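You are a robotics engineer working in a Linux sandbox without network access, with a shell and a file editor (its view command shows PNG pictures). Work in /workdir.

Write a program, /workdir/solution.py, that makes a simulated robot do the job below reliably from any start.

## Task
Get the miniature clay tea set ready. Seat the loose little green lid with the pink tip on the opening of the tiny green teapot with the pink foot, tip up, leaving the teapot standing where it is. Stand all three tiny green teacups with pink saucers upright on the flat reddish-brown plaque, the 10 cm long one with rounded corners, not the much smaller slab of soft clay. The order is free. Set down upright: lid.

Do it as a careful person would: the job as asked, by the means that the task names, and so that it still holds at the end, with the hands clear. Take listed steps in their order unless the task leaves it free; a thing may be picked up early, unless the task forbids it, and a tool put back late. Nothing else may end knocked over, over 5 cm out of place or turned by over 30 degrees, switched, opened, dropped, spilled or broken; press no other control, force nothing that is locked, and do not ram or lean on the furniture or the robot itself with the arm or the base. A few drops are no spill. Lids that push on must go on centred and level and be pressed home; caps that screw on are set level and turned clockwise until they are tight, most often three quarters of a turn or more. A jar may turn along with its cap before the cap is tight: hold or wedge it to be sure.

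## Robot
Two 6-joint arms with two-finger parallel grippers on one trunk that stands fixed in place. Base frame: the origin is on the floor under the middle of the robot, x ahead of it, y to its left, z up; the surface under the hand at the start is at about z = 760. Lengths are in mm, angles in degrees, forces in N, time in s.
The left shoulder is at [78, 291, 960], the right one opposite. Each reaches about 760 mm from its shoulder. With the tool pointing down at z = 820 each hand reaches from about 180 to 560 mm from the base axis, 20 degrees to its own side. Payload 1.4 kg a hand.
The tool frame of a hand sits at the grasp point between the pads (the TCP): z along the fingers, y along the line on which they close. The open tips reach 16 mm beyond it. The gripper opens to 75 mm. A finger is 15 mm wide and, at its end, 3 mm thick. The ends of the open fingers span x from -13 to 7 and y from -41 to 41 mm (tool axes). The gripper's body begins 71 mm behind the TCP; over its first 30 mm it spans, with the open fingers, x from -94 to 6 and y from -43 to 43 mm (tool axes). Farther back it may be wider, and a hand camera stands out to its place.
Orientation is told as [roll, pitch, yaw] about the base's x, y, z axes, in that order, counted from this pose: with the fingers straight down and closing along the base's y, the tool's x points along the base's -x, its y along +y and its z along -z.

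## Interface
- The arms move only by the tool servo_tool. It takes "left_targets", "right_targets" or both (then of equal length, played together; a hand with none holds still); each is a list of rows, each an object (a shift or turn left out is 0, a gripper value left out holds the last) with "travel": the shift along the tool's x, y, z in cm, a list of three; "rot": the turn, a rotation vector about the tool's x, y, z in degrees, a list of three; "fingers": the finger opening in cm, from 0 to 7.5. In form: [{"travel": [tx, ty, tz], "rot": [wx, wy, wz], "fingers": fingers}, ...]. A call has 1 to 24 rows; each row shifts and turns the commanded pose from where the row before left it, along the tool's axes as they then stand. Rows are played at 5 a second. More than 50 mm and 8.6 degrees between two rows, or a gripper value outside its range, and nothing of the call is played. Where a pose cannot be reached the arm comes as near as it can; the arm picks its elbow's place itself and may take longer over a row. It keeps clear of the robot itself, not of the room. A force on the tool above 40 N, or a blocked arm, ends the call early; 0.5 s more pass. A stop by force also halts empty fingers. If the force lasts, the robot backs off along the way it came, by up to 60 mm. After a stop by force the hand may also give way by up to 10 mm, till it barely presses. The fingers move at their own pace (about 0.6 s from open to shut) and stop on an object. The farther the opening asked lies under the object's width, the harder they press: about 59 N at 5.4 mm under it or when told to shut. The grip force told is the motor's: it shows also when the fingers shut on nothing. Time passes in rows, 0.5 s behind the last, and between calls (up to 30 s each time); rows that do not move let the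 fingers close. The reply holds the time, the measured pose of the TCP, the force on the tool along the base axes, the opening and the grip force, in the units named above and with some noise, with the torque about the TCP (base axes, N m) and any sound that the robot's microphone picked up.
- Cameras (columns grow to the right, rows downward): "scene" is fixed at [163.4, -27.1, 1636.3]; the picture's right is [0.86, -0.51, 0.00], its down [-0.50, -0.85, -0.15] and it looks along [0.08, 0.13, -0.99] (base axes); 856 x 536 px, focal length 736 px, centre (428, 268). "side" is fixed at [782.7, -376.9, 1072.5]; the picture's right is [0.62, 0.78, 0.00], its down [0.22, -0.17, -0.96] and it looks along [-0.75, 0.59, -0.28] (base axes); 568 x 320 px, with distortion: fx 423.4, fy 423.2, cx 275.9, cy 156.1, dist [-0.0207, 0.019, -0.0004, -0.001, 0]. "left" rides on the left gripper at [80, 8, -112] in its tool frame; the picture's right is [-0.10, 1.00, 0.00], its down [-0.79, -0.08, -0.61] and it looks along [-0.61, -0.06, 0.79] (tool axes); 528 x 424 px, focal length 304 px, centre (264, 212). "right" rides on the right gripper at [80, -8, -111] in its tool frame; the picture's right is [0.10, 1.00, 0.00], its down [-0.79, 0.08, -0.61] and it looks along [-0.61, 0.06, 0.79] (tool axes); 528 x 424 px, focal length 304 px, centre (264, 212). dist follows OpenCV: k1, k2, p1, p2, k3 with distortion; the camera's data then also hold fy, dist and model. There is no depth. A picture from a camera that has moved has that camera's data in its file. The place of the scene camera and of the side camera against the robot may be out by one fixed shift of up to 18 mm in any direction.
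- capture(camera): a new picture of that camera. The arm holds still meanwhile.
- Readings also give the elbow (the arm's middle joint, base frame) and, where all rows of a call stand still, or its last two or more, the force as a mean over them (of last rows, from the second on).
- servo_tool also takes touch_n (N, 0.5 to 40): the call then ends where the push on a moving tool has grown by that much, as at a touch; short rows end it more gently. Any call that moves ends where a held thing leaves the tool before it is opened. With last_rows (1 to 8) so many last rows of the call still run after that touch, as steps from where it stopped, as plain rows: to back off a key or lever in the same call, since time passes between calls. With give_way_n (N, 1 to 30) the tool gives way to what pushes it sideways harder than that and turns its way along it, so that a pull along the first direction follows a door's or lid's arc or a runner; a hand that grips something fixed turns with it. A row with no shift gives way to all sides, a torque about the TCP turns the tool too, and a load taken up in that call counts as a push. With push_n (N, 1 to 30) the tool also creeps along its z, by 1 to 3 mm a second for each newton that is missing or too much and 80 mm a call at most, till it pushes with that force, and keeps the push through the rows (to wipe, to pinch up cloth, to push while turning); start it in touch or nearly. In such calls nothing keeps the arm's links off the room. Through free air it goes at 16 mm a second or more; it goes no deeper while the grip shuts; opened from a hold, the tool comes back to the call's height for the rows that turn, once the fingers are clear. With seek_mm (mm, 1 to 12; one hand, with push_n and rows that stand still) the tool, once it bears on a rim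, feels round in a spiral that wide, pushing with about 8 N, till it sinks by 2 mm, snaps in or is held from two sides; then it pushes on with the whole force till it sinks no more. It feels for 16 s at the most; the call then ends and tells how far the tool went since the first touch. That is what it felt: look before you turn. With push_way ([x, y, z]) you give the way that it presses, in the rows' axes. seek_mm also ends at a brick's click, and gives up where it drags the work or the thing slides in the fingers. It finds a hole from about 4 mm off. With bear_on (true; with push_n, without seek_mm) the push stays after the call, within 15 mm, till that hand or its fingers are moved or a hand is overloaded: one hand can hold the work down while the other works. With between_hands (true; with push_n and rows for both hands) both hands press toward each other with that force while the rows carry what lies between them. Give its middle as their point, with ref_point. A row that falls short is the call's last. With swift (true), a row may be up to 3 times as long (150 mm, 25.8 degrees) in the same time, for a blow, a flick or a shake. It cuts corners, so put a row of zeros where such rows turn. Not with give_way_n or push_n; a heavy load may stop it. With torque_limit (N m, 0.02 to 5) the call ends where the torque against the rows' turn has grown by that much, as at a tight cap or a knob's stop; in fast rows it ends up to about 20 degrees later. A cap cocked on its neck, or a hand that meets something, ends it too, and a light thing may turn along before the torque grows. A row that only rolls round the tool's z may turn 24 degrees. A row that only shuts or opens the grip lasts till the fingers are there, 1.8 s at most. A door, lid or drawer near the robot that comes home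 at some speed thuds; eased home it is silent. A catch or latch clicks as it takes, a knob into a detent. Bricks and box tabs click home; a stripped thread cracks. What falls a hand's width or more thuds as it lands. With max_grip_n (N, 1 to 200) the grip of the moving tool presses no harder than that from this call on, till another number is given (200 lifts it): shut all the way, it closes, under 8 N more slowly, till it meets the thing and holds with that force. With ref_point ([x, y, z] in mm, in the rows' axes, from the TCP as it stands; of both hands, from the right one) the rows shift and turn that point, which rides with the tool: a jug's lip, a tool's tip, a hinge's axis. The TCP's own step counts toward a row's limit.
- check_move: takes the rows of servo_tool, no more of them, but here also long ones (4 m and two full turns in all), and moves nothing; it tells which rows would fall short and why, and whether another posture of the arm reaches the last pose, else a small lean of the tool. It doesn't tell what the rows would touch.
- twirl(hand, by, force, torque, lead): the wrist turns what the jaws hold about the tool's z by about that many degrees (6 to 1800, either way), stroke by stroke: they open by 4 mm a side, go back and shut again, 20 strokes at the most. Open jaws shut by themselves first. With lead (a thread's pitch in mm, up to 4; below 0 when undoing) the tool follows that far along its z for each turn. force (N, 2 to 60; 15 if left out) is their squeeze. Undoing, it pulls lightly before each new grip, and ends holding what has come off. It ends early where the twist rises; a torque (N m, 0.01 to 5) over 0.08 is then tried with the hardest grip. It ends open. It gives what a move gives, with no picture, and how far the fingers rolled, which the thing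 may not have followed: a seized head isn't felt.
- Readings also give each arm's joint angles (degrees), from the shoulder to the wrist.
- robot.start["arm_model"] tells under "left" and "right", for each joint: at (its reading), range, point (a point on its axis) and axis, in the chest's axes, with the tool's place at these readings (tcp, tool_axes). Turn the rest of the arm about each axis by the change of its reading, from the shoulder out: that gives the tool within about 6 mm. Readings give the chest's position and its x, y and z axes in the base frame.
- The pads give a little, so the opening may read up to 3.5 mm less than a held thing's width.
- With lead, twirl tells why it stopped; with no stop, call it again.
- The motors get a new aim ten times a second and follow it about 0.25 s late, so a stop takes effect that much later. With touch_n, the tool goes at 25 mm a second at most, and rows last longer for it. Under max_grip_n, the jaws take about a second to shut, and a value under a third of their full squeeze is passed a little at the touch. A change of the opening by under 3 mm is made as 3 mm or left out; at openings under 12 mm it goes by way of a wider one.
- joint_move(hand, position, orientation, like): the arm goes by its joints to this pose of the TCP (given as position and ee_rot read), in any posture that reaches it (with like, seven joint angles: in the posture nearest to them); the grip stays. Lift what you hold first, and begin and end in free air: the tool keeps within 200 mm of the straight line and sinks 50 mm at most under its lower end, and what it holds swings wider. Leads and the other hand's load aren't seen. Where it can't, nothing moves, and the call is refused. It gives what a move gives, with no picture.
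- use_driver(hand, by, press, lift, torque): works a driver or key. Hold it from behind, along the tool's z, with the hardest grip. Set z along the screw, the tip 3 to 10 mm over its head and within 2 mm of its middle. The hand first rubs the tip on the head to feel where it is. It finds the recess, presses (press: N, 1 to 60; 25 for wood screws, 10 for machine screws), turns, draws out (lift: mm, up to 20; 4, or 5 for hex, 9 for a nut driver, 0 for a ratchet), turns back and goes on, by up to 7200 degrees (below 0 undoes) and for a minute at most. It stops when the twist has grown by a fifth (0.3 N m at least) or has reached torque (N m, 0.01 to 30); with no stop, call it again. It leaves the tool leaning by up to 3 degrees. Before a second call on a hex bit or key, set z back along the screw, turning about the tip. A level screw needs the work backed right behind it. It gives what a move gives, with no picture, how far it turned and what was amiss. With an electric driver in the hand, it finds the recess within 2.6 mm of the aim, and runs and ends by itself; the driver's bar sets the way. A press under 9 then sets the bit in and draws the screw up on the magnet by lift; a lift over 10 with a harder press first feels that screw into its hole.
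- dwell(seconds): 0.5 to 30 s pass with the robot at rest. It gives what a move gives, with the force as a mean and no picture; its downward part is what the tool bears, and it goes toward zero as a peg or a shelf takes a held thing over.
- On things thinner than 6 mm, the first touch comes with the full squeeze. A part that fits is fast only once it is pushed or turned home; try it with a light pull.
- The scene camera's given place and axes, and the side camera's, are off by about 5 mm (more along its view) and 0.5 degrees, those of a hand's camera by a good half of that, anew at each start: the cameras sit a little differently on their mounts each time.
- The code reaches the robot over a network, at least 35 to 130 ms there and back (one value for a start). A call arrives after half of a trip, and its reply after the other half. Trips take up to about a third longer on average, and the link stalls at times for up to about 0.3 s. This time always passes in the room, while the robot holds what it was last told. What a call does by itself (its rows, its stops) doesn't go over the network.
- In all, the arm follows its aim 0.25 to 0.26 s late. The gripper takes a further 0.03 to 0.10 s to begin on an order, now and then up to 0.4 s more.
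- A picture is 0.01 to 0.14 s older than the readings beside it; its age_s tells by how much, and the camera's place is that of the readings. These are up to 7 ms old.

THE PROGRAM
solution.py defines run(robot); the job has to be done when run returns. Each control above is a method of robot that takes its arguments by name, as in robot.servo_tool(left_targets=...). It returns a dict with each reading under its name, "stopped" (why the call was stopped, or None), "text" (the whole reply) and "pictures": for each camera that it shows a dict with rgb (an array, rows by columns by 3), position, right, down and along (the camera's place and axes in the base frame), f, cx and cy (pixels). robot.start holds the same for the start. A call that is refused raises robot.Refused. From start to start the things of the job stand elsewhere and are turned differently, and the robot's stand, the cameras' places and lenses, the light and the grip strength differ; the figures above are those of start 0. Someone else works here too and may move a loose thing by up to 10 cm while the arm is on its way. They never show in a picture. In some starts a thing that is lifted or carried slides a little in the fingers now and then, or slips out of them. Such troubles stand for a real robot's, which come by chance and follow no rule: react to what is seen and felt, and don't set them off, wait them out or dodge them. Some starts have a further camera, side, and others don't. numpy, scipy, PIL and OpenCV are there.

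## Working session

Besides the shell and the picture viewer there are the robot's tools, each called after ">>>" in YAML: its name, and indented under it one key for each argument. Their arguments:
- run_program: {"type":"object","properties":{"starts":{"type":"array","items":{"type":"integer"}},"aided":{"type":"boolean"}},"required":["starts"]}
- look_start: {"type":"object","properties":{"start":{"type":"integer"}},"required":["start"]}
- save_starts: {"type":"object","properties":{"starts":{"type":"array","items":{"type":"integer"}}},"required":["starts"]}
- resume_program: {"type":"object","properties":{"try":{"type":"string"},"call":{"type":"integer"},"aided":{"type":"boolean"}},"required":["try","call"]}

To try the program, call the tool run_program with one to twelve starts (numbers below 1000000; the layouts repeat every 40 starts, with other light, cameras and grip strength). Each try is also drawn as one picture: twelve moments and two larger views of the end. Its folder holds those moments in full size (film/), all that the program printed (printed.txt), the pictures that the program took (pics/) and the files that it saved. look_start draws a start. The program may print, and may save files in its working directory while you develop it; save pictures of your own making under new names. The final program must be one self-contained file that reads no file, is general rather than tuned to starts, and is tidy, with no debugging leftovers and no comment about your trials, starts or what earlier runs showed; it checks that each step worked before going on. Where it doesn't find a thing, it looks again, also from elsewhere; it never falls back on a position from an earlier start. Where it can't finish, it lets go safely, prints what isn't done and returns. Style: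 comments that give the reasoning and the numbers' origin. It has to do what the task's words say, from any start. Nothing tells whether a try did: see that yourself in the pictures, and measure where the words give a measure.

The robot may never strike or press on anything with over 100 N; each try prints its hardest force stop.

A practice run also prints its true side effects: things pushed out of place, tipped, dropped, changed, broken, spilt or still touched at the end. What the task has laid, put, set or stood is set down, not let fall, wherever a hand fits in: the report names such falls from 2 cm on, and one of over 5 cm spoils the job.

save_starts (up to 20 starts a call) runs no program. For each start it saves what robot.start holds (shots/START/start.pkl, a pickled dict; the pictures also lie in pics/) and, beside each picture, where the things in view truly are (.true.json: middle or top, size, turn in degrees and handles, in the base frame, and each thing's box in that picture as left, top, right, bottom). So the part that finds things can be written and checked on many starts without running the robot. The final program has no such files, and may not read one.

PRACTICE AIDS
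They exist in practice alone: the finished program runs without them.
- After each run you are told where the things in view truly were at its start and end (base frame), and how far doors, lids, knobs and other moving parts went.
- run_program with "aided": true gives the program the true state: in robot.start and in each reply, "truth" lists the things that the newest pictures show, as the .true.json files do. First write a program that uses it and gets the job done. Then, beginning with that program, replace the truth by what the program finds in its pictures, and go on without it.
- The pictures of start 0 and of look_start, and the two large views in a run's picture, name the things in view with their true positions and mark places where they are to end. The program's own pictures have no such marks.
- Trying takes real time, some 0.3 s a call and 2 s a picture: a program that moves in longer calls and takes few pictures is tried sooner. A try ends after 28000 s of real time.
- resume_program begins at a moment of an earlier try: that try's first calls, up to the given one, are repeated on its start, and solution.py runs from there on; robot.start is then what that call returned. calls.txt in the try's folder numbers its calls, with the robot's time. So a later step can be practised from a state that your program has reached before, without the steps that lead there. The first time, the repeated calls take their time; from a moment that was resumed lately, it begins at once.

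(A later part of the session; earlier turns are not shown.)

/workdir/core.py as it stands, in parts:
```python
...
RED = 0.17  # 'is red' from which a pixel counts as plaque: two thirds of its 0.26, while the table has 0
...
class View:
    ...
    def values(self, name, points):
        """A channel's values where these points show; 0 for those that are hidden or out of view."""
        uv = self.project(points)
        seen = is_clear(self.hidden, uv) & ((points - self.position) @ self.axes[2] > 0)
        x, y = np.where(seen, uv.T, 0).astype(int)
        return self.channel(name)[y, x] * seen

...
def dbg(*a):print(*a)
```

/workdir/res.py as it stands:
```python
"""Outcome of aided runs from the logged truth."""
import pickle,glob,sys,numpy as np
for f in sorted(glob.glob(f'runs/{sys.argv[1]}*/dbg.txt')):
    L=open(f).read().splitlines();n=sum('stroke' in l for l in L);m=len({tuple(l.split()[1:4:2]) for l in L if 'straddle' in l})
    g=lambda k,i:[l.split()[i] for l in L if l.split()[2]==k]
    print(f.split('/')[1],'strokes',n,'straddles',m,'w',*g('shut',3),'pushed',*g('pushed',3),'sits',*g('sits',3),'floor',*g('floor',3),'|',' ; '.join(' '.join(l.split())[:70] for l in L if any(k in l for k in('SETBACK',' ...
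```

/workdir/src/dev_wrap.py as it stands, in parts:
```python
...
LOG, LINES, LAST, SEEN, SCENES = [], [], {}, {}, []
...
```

```bash
cd /workdir; cat > src/dev_edge.py <<'E'
_bare, EDGE = bare_spot, [0]
def bare_spot(view, ground, wanted, room):
    spot = _bare(view, ground, wanted, room)
    if room == 18:
        EDGE[0] += 1
        if EDGE[0] == 2:
            d = np.array([1.0, 0, 0]) * (1 if int(LAST['time_s'] * 10) % 2 else -1)
            for k in range(45):
                if view.values('is red', (spot + k * d)[None])[0] < RED: break
            dbg('EDGE', d, k)
            return spot + (k - 5) * d
    return spot
E
cat core.py src/dev_wrap.py src/dev_edge.py > solution.py; python -c "import solution"
```

```text
(no output)
```

>>> run_program:
  starts: [85,168,172,173,174]
  aided: true

```text
start 85: the program ran to its end; ended at 284 s after 203 calls; force stops 0; side effects: none; picture: runs/040_start85/film.png
truly, at the start (base frame, mm): clay teapot lid middle [292.0, 144.0, 766.0], turned -147.0 degrees; clay teapot middle [461.0, 197.0, 771.0], turned 175.0 degrees; clay teacup with pressed-on saucer middle [451.0, -130.0, 770.0], turned -77.0 degrees; clay base plaque top [330.0, 50.0, 766.0], turned -90.0 degrees; clay teacup with pressed-on saucer middle [465.0, -86.0, 769.0], turned -128.0 degrees; clay teacup with pressed-on saucer middle [442.0, -44.0, 769.0], turned -7.0 degrees; clay base plaque middle [330.0, 50.0, 763.0], turned -90.0 degrees; orange clay figurine middle [462.0, 67.0, 779.0], turned -90.0 degrees; clay ox middle [489.0, 73.0, 787.0], turned -90.0 degrees; clay watermelon half middle [533.0, 74.0, 800.0], turned -90.0 degrees; clay watermelon half middle [530.0, 64.0, 800.0], turned -90.0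 degrees; clay watermelon middle [534.0, 52.0, 804.0], turned -90.0 degrees; clay strawberry middle [548.0, 71.0, 801.0], turned -90.0 degrees; clay fruit cart middle [546.0, 61.0, 780.0], turned -90.0 degrees; clay orange middle [559.0, 72.0, 803.0], turned -90.0 degrees; blue clay figurine middle [585.0, 234.0, 782.0], turned -90.0 degrees
truly, at the end (base frame, mm): clay teapot lid middle [462.0, 197.0, 786.0], turned -57.0 degrees; clay teapot middle [460.0, 197.0, 771.0], turned 175.0 degrees; clay teacup with pressed-on saucer middle [350.0, 76.0, 772.0], turned -98.0 degrees; clay base plaque top [330.0, 50.0, 766.0], turned -90.0 degrees; clay teacup with pressed-on saucer middle [331.0, 21.0, 771.0], turned -127.0 degrees; clay teacup with pressed-on saucer middle [318.0, 52.0, 771.0], turned 21.0 degrees; clay lemon middle [459.0, -326.0, 773.0], turned -90.0 degrees; clay flatbread middle [459.0, -290.0, 769.0], turned -90.0 degrees; clay plate middle [457.0, -252.0, 769.0], turned -90.0 degrees; clay cooking pot middle [499.0, -336.0, 774.0], turned -90.0 degrees; clay water pitcher middle [503.0, -302.0, 776.0], turned -90.0 degrees; clay plate middle [457.0, -218.0, 769.0], turned -90.0 degrees; banding wheel plate middle [290.0, -580.0, 814.0], turned to -0.0 degrees (shut 0.0, open 360.0); clay griddle middle [497.0, -260.0, 770.0], turned -110.0 degrees; display board middle [515.0, -290.0, 764.0], turned -90.0 degrees; clay cooking stove middle [493.0, -212.0, 774.0], turned -82.0 degrees
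truly, parts that move: banding wheel plate turns from 0 (shut) to 360 (open) degrees: -0 at the start, -0 to -0 on the way, -0 at the end; clay house door turns from 0 (shut) to 100 (open) degrees: 38 at the start, 38 to 38 on the way, 38 at the end
Done: the lid is seated and the cups are on the plaque.
48 pictures;

start 168: the program ran to its end; ended at 319 s after 231 calls; force stops 0; side effects: none; picture: runs/040_start168/film.png
truly, at the start (base frame, mm): clay teapot lid middle [289.0, 317.0, 766.0], turned -19.0 degrees; clay teapot middle [386.0, 246.0, 771.0], turned 2.0 degrees; clay teacup with pressed-on saucer middle [399.0, -79.0, 770.0], turned -145.0 degrees; clay base plaque top [280.0, 100.0, 766.0], turned -90.0 degrees; clay teacup with pressed-on saucer middle [415.0, -36.0, 769.0], turned -128.0 degrees; clay teacup with pressed-on saucer middle [438.0, 3.0, 769.0], turned 171.0 degrees; orange clay figurine middle [412.0, 117.0, 779.0], turned -90.0 degrees; clay ox middle [440.0, 123.0, 787.0], turned -90.0 degrees; clay watermelon half middle [483.0, 124.0, 800.0], turned -90.0 degrees; clay watermelon half middle [480.0, 114.0, 800.0], turned -90.0 degrees; clay strawberry middle [498.0, 121.0, 801.0], turned -90.0 degrees; clay watermelon middle [484.0, 102.0, 804.0], turned -90.0 degrees; clay base plaque middle [280.0, 100.0, 763.0], turned -90.0 degrees; clay orange middle [509.0, 122.0, 803.0], turned -90.0 degrees; clay fruit cart middle [496.0, 111.0, 780.0], turned -90.0 degrees; blue clay figurine middle [535.0, 284.0, 782.0], turned -90.0 degrees
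truly, at the end (base frame, mm): clay teapot lid middle [384.0, 246.0, 786.0], turned 12.0 degrees; clay teapot middle [386.0, 246.0, 771.0], turned 3.0 degrees; clay teacup with pressed-on saucer middle [281.0, 135.0, 772.0], turned -131.0 degrees; clay base plaque top [280.0, 100.0, 766.0], turned -90.0 degrees; clay teacup with pressed-on saucer middle [260.0, 120.0, 771.0], turned -101.0 degrees; clay teacup with pressed-on saucer middle [291.0, 94.0, 771.0], turned -101.0 degrees; clay plum middle [409.0, -310.0, 773.0], turned -40.0 degrees; clay lemon middle [409.0, -276.0, 773.0], turned -90.0 degrees; clay cooking pot middle [449.0, -286.0, 774.0], turned -90.0 degrees; clay flatbread middle [409.0, -240.0, 769.0], turned -90.0 degrees; banding wheel plate middle [240.0, -530.0, 814.0], turned to -0.0 degrees (shut 0.0, open 360.0); clay water pitcher middle [453.0, -252.0, 776.0], turned -90.0 degrees; clay charpai cot middle [507.0, -306.0, 778.0], turned -98.0 degrees; clay plate middle [407.0, -202.0, 769.0], turned -90.0 degrees; display board middle [465.0, -240.0, 764.0], turned -90.0 degrees; clay tree middle [513.0, -228.0, 803.0], turned -60.0 degrees
truly, parts that move: banding wheel plate turns from 0 (shut) to 360 (open) degrees: -0 at the start, -0 to -0 on the way, -0 at the end; clay house door turns from 0 (shut) to 100 (open) degrees: 38 at the start, 38 to 38 on the way, 38 at the end
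Done: the lid is seated and the cups are on the plaque.
52 pictures;

start 172: the program ran to its end; ended at 340 s after 245 calls; force stops 0; side effects: none; picture: runs/040_start172/film.png
truly, at the start (base frame, mm): clay teapot lid middle [457.0, 272.0, 766.0], turned 125.0 degrees; clay teapot middle [525.0, 245.0, 771.0], turned 176.0 degrees; clay teacup with pressed-on saucer middle [539.0, -71.0, 770.0], turned -29.0 degrees; clay base plaque top [380.0, 100.0, 766.0], turned -90.0 degrees; clay teacup with pressed-on saucer middle [515.0, -36.0, 769.0], turned -128.0 degrees; clay teacup with pressed-on saucer middle [540.0, 5.0, 769.0], turned 54.0 degrees; clay base plaque middle [380.0, 100.0, 763.0], turned -90.0 degrees; orange clay figurine middle [512.0, 117.0, 779.0], turned -90.0 degrees; small wooden tray middle [515.0, -35.0, 764.0], turned -90.0 degrees; clay plate middle [507.0, -168.0, 769.0], turned -90.0 degrees; clay ox middle [539.0, 124.0, 787.0], turned -90.0 degrees; clay plate middle [507.0, -202.0, 769.0], turned -90.0 degrees; clay cooking stove middle [543.0, -162.0, 774.0], turned -82.0 degrees; clay watermelon half middle [583.0, 124.0, 800.0], turned -90.0 degrees; clay flatbread middle [509.0, -240.0, 769.0], turned -90.0 degrees; clay watermelon half middle [580.0, 114.0, 800.0], turned -90.0 degrees
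truly, at the end (base frame, mm): clay teapot lid middle [527.0, 246.0, 786.0], turned 171.0 degrees; clay teapot middle [525.0, 245.0, 771.0], turned 176.0 degrees; clay teacup with pressed-on saucer middle [378.0, 128.0, 772.0], turned 31.0 degrees; clay base plaque top [382.0, 99.0, 766.0], turned -90.0 degrees; clay teacup with pressed-on saucer middle [396.0, 101.0, 771.0], turned -53.0 degrees; clay teacup with pressed-on saucer middle [379.0, 72.0, 771.0], turned 30.0 degrees; banding wheel plate middle [340.0, -530.0, 814.0], turned to -0.0 degrees (shut 0.0, open 360.0); banding wheel middle [340.0, -530.0, 778.0], turned -90.0 degrees; clay plum middle [509.0, -310.0, 773.0], turned -40.0 degrees; clay lemon middle [509.0, -276.0, 773.0], turned -90.0 degrees; clay flatbread middle [509.0, -240.0, 769.0], turned -90.0 degrees; clay pail middle [551.0, -322.0, 777.0], turned -90.0 degrees; clay cooking pot middle [549.0, -286.0, 774.0], turned -90.0 degrees; clay plate middle [507.0, -202.0, 769.0], turned -90.0 degrees; clay water pitcher middle [553.0, -252.0, 776.0], turned -90.0 degrees; clay plate middle [507.0, -168.0, 769.0], turned -90.0 degrees
truly, parts that move: banding wheel plate turns from 0 (shut) to 360 (open) degrees: -0 at the start, -0 to -0 on the way, -0 at the end; clay house door turns from 0 (shut) to 100 (open) degrees: 38 at the start, 38 to 38 on the way, 38 at the end
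Done: the lid is seated and the cups are on the plaque.
56 pictures;

start 173: the program ran to its end; ended at 339 s after 240 calls; force stops 0; side effects: none; picture: runs/040_start173/film.png
truly, at the start (base frame, mm): clay teapot lid middle [402.0, 251.0, 766.0], turned -139.0 degrees; clay teapot middle [483.0, 247.0, 771.0], turned -86.0 degrees; clay teacup with pressed-on saucer middle [533.0, -69.0, 770.0], turned 7.0 degrees; clay base plaque top [380.0, 100.0, 766.0], turned -90.0 degrees; clay teacup with pressed-on saucer middle [515.0, -36.0, 769.0], turned -128.0 degrees; clay teacup with pressed-on saucer middle [525.0, 5.0, 769.0], turned -119.0 degrees; clay base plaque middle [380.0, 100.0, 763.0], turned -90.0 degrees; clay plate middle [507.0, -168.0, 769.0], turned -90.0 degrees; small wooden tray middle [515.0, -35.0, 764.0], turned -90.0 degrees; clay plate middle [507.0, -202.0, 769.0], turned -90.0 degrees; clay cooking stove middle [543.0, -162.0, 774.0], turned -82.0 degrees; clay flatbread middle [509.0, -240.0, 769.0], turned -90.0 degrees; clay griddle middle [547.0, -210.0, 770.0], turned -110.0 degrees; clay lemon middle [509.0, -276.0, 773.0], turned -90.0 degrees; orange clay figurine middle [512.0, 117.0, 779.0], turned -90.0 degrees; clay water pitcher middle [553.0, -252.0, 776.0], turned -90.0 degrees
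truly, at the end (base frame, mm): clay teapot lid middle [483.0, 248.0, 786.0], turned -160.0 degrees; clay teapot middle [483.0, 246.0, 771.0], turned -86.0 degrees; clay teacup with pressed-on saucer middle [375.0, 130.0, 772.0], turned -9.0 degrees; clay base plaque top [380.0, 100.0, 766.0], turned -90.0 degrees; clay teacup with pressed-on saucer middle [376.0, 75.0, 771.0], turned -139.0 degrees; clay teacup with pressed-on saucer middle [395.0, 99.0, 771.0], turned -58.0 degrees; banding wheel plate middle [340.0, -530.0, 814.0], turned to -0.0 degrees (shut 0.0, open 360.0); banding wheel middle [340.0, -530.0, 778.0], turned -90.0 degrees; clay plum middle [509.0, -310.0, 773.0], turned -40.0 degrees; clay flatbread middle [509.0, -240.0, 769.0], turned -90.0 degrees; clay pail middle [551.0, -322.0, 777.0], turned -90.0 degrees; clay cooking pot middle [549.0, -286.0, 774.0], turned -90.0 degrees; clay plate middle [507.0, -202.0, 769.0], turned -90.0 degrees; clay water pitcher middle [553.0, -252.0, 776.0], turned -90.0 degrees; clay plate middle [507.0, -168.0, 769.0], turned -90.0 degrees; clay griddle middle [547.0, -210.0, 770.0], turned -110.0 degrees
truly, parts that move: banding wheel plate turns from 0 (shut) to 360 (open) degrees: -0 at the start, -0 to -0 on the way, -0 at the end; clay house door turns from 0 (shut) to 100 (open) degrees: 38 at the start, 38 to 38 on the way, 38 at the end
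Done: the lid is seated and the cups are on the plaque.
53 pictures;

start 174: the program ran to its end; ended at 304 s after 225 calls; force stops 0; side effects: none; picture: runs/040_start174/film.png
truly, at the start (base frame, mm): clay teapot lid middle [372.0, 229.0, 766.0], turned 45.0 degrees; clay teapot middle [495.0, 97.0, 771.0], turned 4.0 degrees; clay teacup with pressed-on saucer middle [453.0, -176.0, 770.0], turned 56.0 degrees; clay base plaque top [330.0, 0.0, 766.0], turned -90.0 degrees; clay teacup with pressed-on saucer middle [465.0, -136.0, 769.0], turned -128.0 degrees; clay teacup with pressed-on saucer middle [462.0, -104.0, 769.0], turned -78.0 degrees; small wooden tray middle [465.0, -135.0, 764.0], turned -90.0 degrees; clay plate middle [457.0, -268.0, 769.0], turned -90.0 degrees; clay cooking stove middle [493.0, -262.0, 774.0], turned -82.0 degrees; clay plate middle [457.0, -302.0, 769.0], turned -90.0 degrees; clay base plaque middle [330.0, 0.0, 763.0], turned -90.0 degrees; clay griddle middle [497.0, -310.0, 770.0], turned -110.0 degrees; clay flatbread middle [459.0, -340.0, 769.0], turned -90.0 degrees; orange clay figurine middle [462.0, 17.0, 779.0], turned -90.0 degrees; clay water well middle [557.0, -267.0, 793.0], turned -80.0 degrees; clay watermelon middle [534.0, 2.0, 804.0], turned -90.0 degrees
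truly, at the end (base frame, mm): clay teapot lid middle [492.0, 97.0, 786.0], turned 139.0 degrees; clay teapot middle [495.0, 97.0, 771.0], turned 4.0 degrees; clay teacup with pressed-on saucer middle [327.0, 26.0, 772.0], turned 39.0 degrees; clay base plaque top [330.0, 0.0, 766.0], turned -90.0 degrees; clay teacup with pressed-on saucer middle [321.0, -27.0, 771.0], turned -136.0 degrees; clay teacup with pressed-on saucer middle [342.0, -2.0, 771.0], turned -113.0 degrees; clay lemon middle [459.0, -376.0, 773.0], turned -90.0 degrees; clay flatbread middle [459.0, -340.0, 769.0], turned -90.0 degrees; clay plum middle [459.0, -410.0, 773.0], turned -40.0 degrees; clay plate middle [457.0, -302.0, 769.0], turned -90.0 degrees; clay plate middle [457.0, -268.0, 769.0], turned -90.0 degrees; clay water pitcher middle [503.0, -352.0, 776.0], turned -90.0 degrees; clay cooking pot middle [499.0, -386.0, 774.0], turned -90.0 degrees; clay griddle middle [497.0, -310.0, 770.0], turned -110.0 degrees; clay pail middle [501.0, -422.0, 777.0], turned -90.0 degrees; clay cooking stove middle [493.0, -262.0, 774.0], turned -82.0 degrees
truly, parts that move: clay house door turns from 0 (shut) to 100 (open) degrees: 38 at the start, 38 to 38 on the way, 38 at the end
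Done: the lid is seated and the cups are on the plaque.
50 pictures;
```

```bash
cd /workdir; python res.py 040 | cut -c1-250; for s in 85 168 172; do echo == $s; grep -E "EDGE|placed|plan|aside|touch|spot|floor|straddle 0" runs/040_start$s/dbg.txt | cut -c1-100; done; grep " lag " runs/040_start85/dbg.txt | cut -c1-100
```

```text
040_start168 strokes 2 straddles 9 w 10.80 10.10 9.20 9.70 14.30 pushed -2.36 sits 0.82 0.80 floor 0.25 0.93 1.42 0.36 | 
040_start172 strokes 3 straddles 11 w 10.80 9.40 9.40 9.20 9.90 pushed -2.44 sits 0.38 0.30 floor 4.77 0.63 0.95 1.42 | 
040_start173 strokes 2 straddles 11 w 10.60 9.10 10.30 9.90 9.90 pushed -1.94 sits 1.01 1.01 floor 3.60 3.92 0.36 3.47 | 
040_start174 strokes 2 straddles 8 w 10.70 9.50 9.30 9.80 9.70 pushed -2.01 sits 0.98 0.92 floor 2.12 3.31 4.50 2.95 | 
040_start85 strokes 4 straddles 10 w 10.70 9.50 9.60 9.80 pushed -2.47 sits 0.88 0.88 floor 8.32 8.73 7.74 | 
== 85
  8    36 plan left 1.02 4 -60.00 30.00
 10    44 aside [1.57 0.01 4.2 ]
 10    50 touch -5.30
 12    55 straddle 0 [ 0.94 -1.59  3.03] 2.88
 22    99 placed 0
 24   108 plan right 0.64 8 37.50 37.50
 25   115 aside [0.02 0.6  8.19]
 25   118 touch 9.10
 25   118 floor 8.32
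 27   126 straddle 0 [4.1  3.33 6.68] 5.82
 29   144 spot [-12.23  -7.4  -21.9 ]
 29   149 aside [-0.15  0.13  5.31]
 29   154 touch 2.41
 30   160 placed 1
 31   162 plan right 3.10 8 0.00 30.00
 32   170 aside [0.71 0.1  8.39]
 32   173 touch 9.49
 32   173 floor 8.73
 34   181 straddle 0 [8.05 4.96 6.35] 4.96
 37   202 EDGE [-1. -0. -0.] 44
 37   202 spot [-56.29  -4.8  -29.06]
 37   208 aside [-0.09  1.05  5.62]
 37   212 touch 2.22
 38   219 placed 2
 39   222 plan right 1.81 8 75.00 52.50
 40   230 aside [-0.45 -2.52  7.69]
 40   233 touch 8.49
 40   233 floor 7.74
 42   241 straddle 0 [1.57 3.47 7.38] 6.80
 44   254 spot [-14.48 -10.81 -31.12]
 44   260 aside [-0.03  1.    5.96]
 44   263 touch 5.46
 45   270 placed 3
 48   281 placed 3
== 168
  8    33 plan left 0.71 4 -45.00 -15.00
 10    41 aside [-0.08  0.18  4.29]
 10    46 touch -0.31
 12    51 straddle 0 [1.11 1.01 2.85] 2.82
 20    84 placed 0
 22    93 plan right 1.88 4 75.00 67.50
 23   102 aside [1.5  0.2  6.26]
 23   107 touch 0.66
 23   107 floor 0.25
 25   115 straddle 0 [-0.78  3.31  6.3 ] 6.07
 28   138 spot [ -7.62 -14.38 -29.89]
 28   143 aside [-0.24  0.95  5.62]
 28   148 touch 2.62
 29   155 placed 1
 30   158 plan right 0.92 8 67.50 97.50
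 31   167 aside [-0.15 -2.84  4.69]
 31   171 touch 1.69
 31   171 floor 0.93
 33   180 straddle 0 [-1.03  3.89  6.79] 6.32
 35   192 EDGE [-1. -0. -0.] 43
 35   192 spot [-37.83 -14.91 -30.81]
 35   197 aside [-0.08  0.79  4.73]
 35   201 touch 3.13
 36   209 placed 1
 37   212 plan right 2.21 8 7.50 97.50
 38   220 aside [-0.35  1.08  5.39]
 38   224 touch 2.19
 38   224 floor 1.42
 40   232 straddle 0 [-0.11 -0.5   6.58] 6.62
 41   239 spot [  0.49 -17.03 -30.32]
 41   244 aside [1.59 0.25 5.96]
 41   248 touch 2.17
 42   255 placed 2
 44   264 plan left 0.58 4 -75.00 -67.50
 45   273 aside [1.43 0.17 4.96]
 45   277 touch 0.76
 45   277 floor 0.36
 47   285 straddle 0 [ 1.05 -1.88  5.52] 5.34
 48   290 spot [  8.52  16.52 -24.45]
 48   295 aside [0.7  0.63 4.24]
 48   300 touch -1.76
 49   308 placed 3
 52   316 placed 3
== 172
  8    33 plan left 3.46 8 0.00 45.00
 10    40 aside [ 0.68 -1.16  5.66]
 10    46 touch -1.14
 12    51 straddle 0 [0.96 1.46 2.22] 2.08
 23   106 placed 0
 24   108 plan left 14.93 25 -15.00 -37.50
 25   117 aside [-0.81  0.5   6.12]
 25   120 touch 7.13
 25   120 floor 4.77
 27   128 straddle 0 [3.38 2.98 5.64] 4.44
 29   140 spot [-12.22   5.73 -21.79]
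 29   146 aside [1.31 0.02 4.73]
 29   151 touch -1.29
 30   158 placed 1
 32   167 plan right 6.23 20 37.50 30.00
 33   175 aside [ 2.28 -0.67  5.58]
 33   180 touch 2.51
 33   180 floor 0.63
 35   188 straddle 0 [-0.52  3.69  7.17] 6.45
 37   200 EDGE [1. 0. 0.] 26
 37   200 spot [  7.81  -9.09 -31.59]
 37   205 aside [-0.47  0.47  7.14]
 37   209 touch 2.36
 38   215 placed 1
 40   224 plan left 1.32 4 -90.00 -30.00
 41   233 aside [0.26 0.49 4.46]
 41   238 touch 1.36
 41   238 floor 0.95
 43   246 straddle 0 [ 2.04 -0.82  6.15] 6.03
 44   252 spot [-11.77   8.44 -28.77]
 44   257 aside [-0.99  0.14  4.19]
 44   261 touch 0.09
 45   266 placed 2
 47   276 plan right 7.10 20 0.00 52.50
 48   284 aside [0.26 1.18 6.1 ]
 48   288 touch 3.34
 48   288 floor 1.42
 50   296 straddle 0 [ 3.12 -1.59  8.04] 6.82
 52   309 spot [ -9.26 -11.84 -30.3 ]
 52   314 aside [ 0.21 -1.27  5.81]
 52   317 touch 4.07
 53   324 placed 3
 56   336 placed 3
 10    44 lag left [2.19 1.91 3.07] [1. 1.] 3.81
 11    54 lag left [3.08 1.09 3.55] [1.59 1.46] 3.84
 14    67 lag left [1.71 0.28 6.11] [2.34 1.27] 5.70
 15    71 lag left [3.06 0.51 8.35] [2.02 0.78] 5.60
 16    76 lag left [2.66 0.84 8.47] [2.54 0.64] 5.60
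 17    81 lag left [2.63 0.95 8.55] [2.6  0.74] 5.61
 18    86 lag left [1.87 1.16 7.32] [2.61 0.85] 5.60
 25   115 lag right [1.37 1.51 9.68] [1. 1.] 6.50
 26   125 lag right [3.55 2.03 6.76] [1. 1.] 6.37
 27   130 lag right [2.67 1.8  7.85] [2.28 1.51] 6.29
 27   136 lag right [3.21 1.52 6.99] [2.47 1.65] 6.31
 29   149 lag right [2.39 1.75 6.09] [2.84 1.59] 5.83
 32   170 lag right [3.19 1.3  9.74] [2.61 1.67] 6.31
 33   180 lag right [3.02 2.69 6.69] [2.61 1.67] 6.36
 34   185 lag right [3.35 1.78 6.84] [2.82 2.18] 6.25
 35   190 lag right [2.72 1.43 8.07] [3.08 1.98] 6.21
 35   195 lag right [2.24 1.55 7.38] [2.9 1.7] 6.20
 37   208 lag right [2.96 2.33 6.5 ] [2.57 1.63] 5.96
 40   230 lag right [ 1.27 -0.08  8.91] [2.76 1.98] 6.24
 41   240 lag right [2.58 2.25 6.77] [2.02 0.95] 5.77
 42   245 lag right [2.91 2.04 6.26] [2.3 1.6] 5.74
 44   260 lag right [2.96 2.47 7.5 ] [2.61 1.82] 6.59
```

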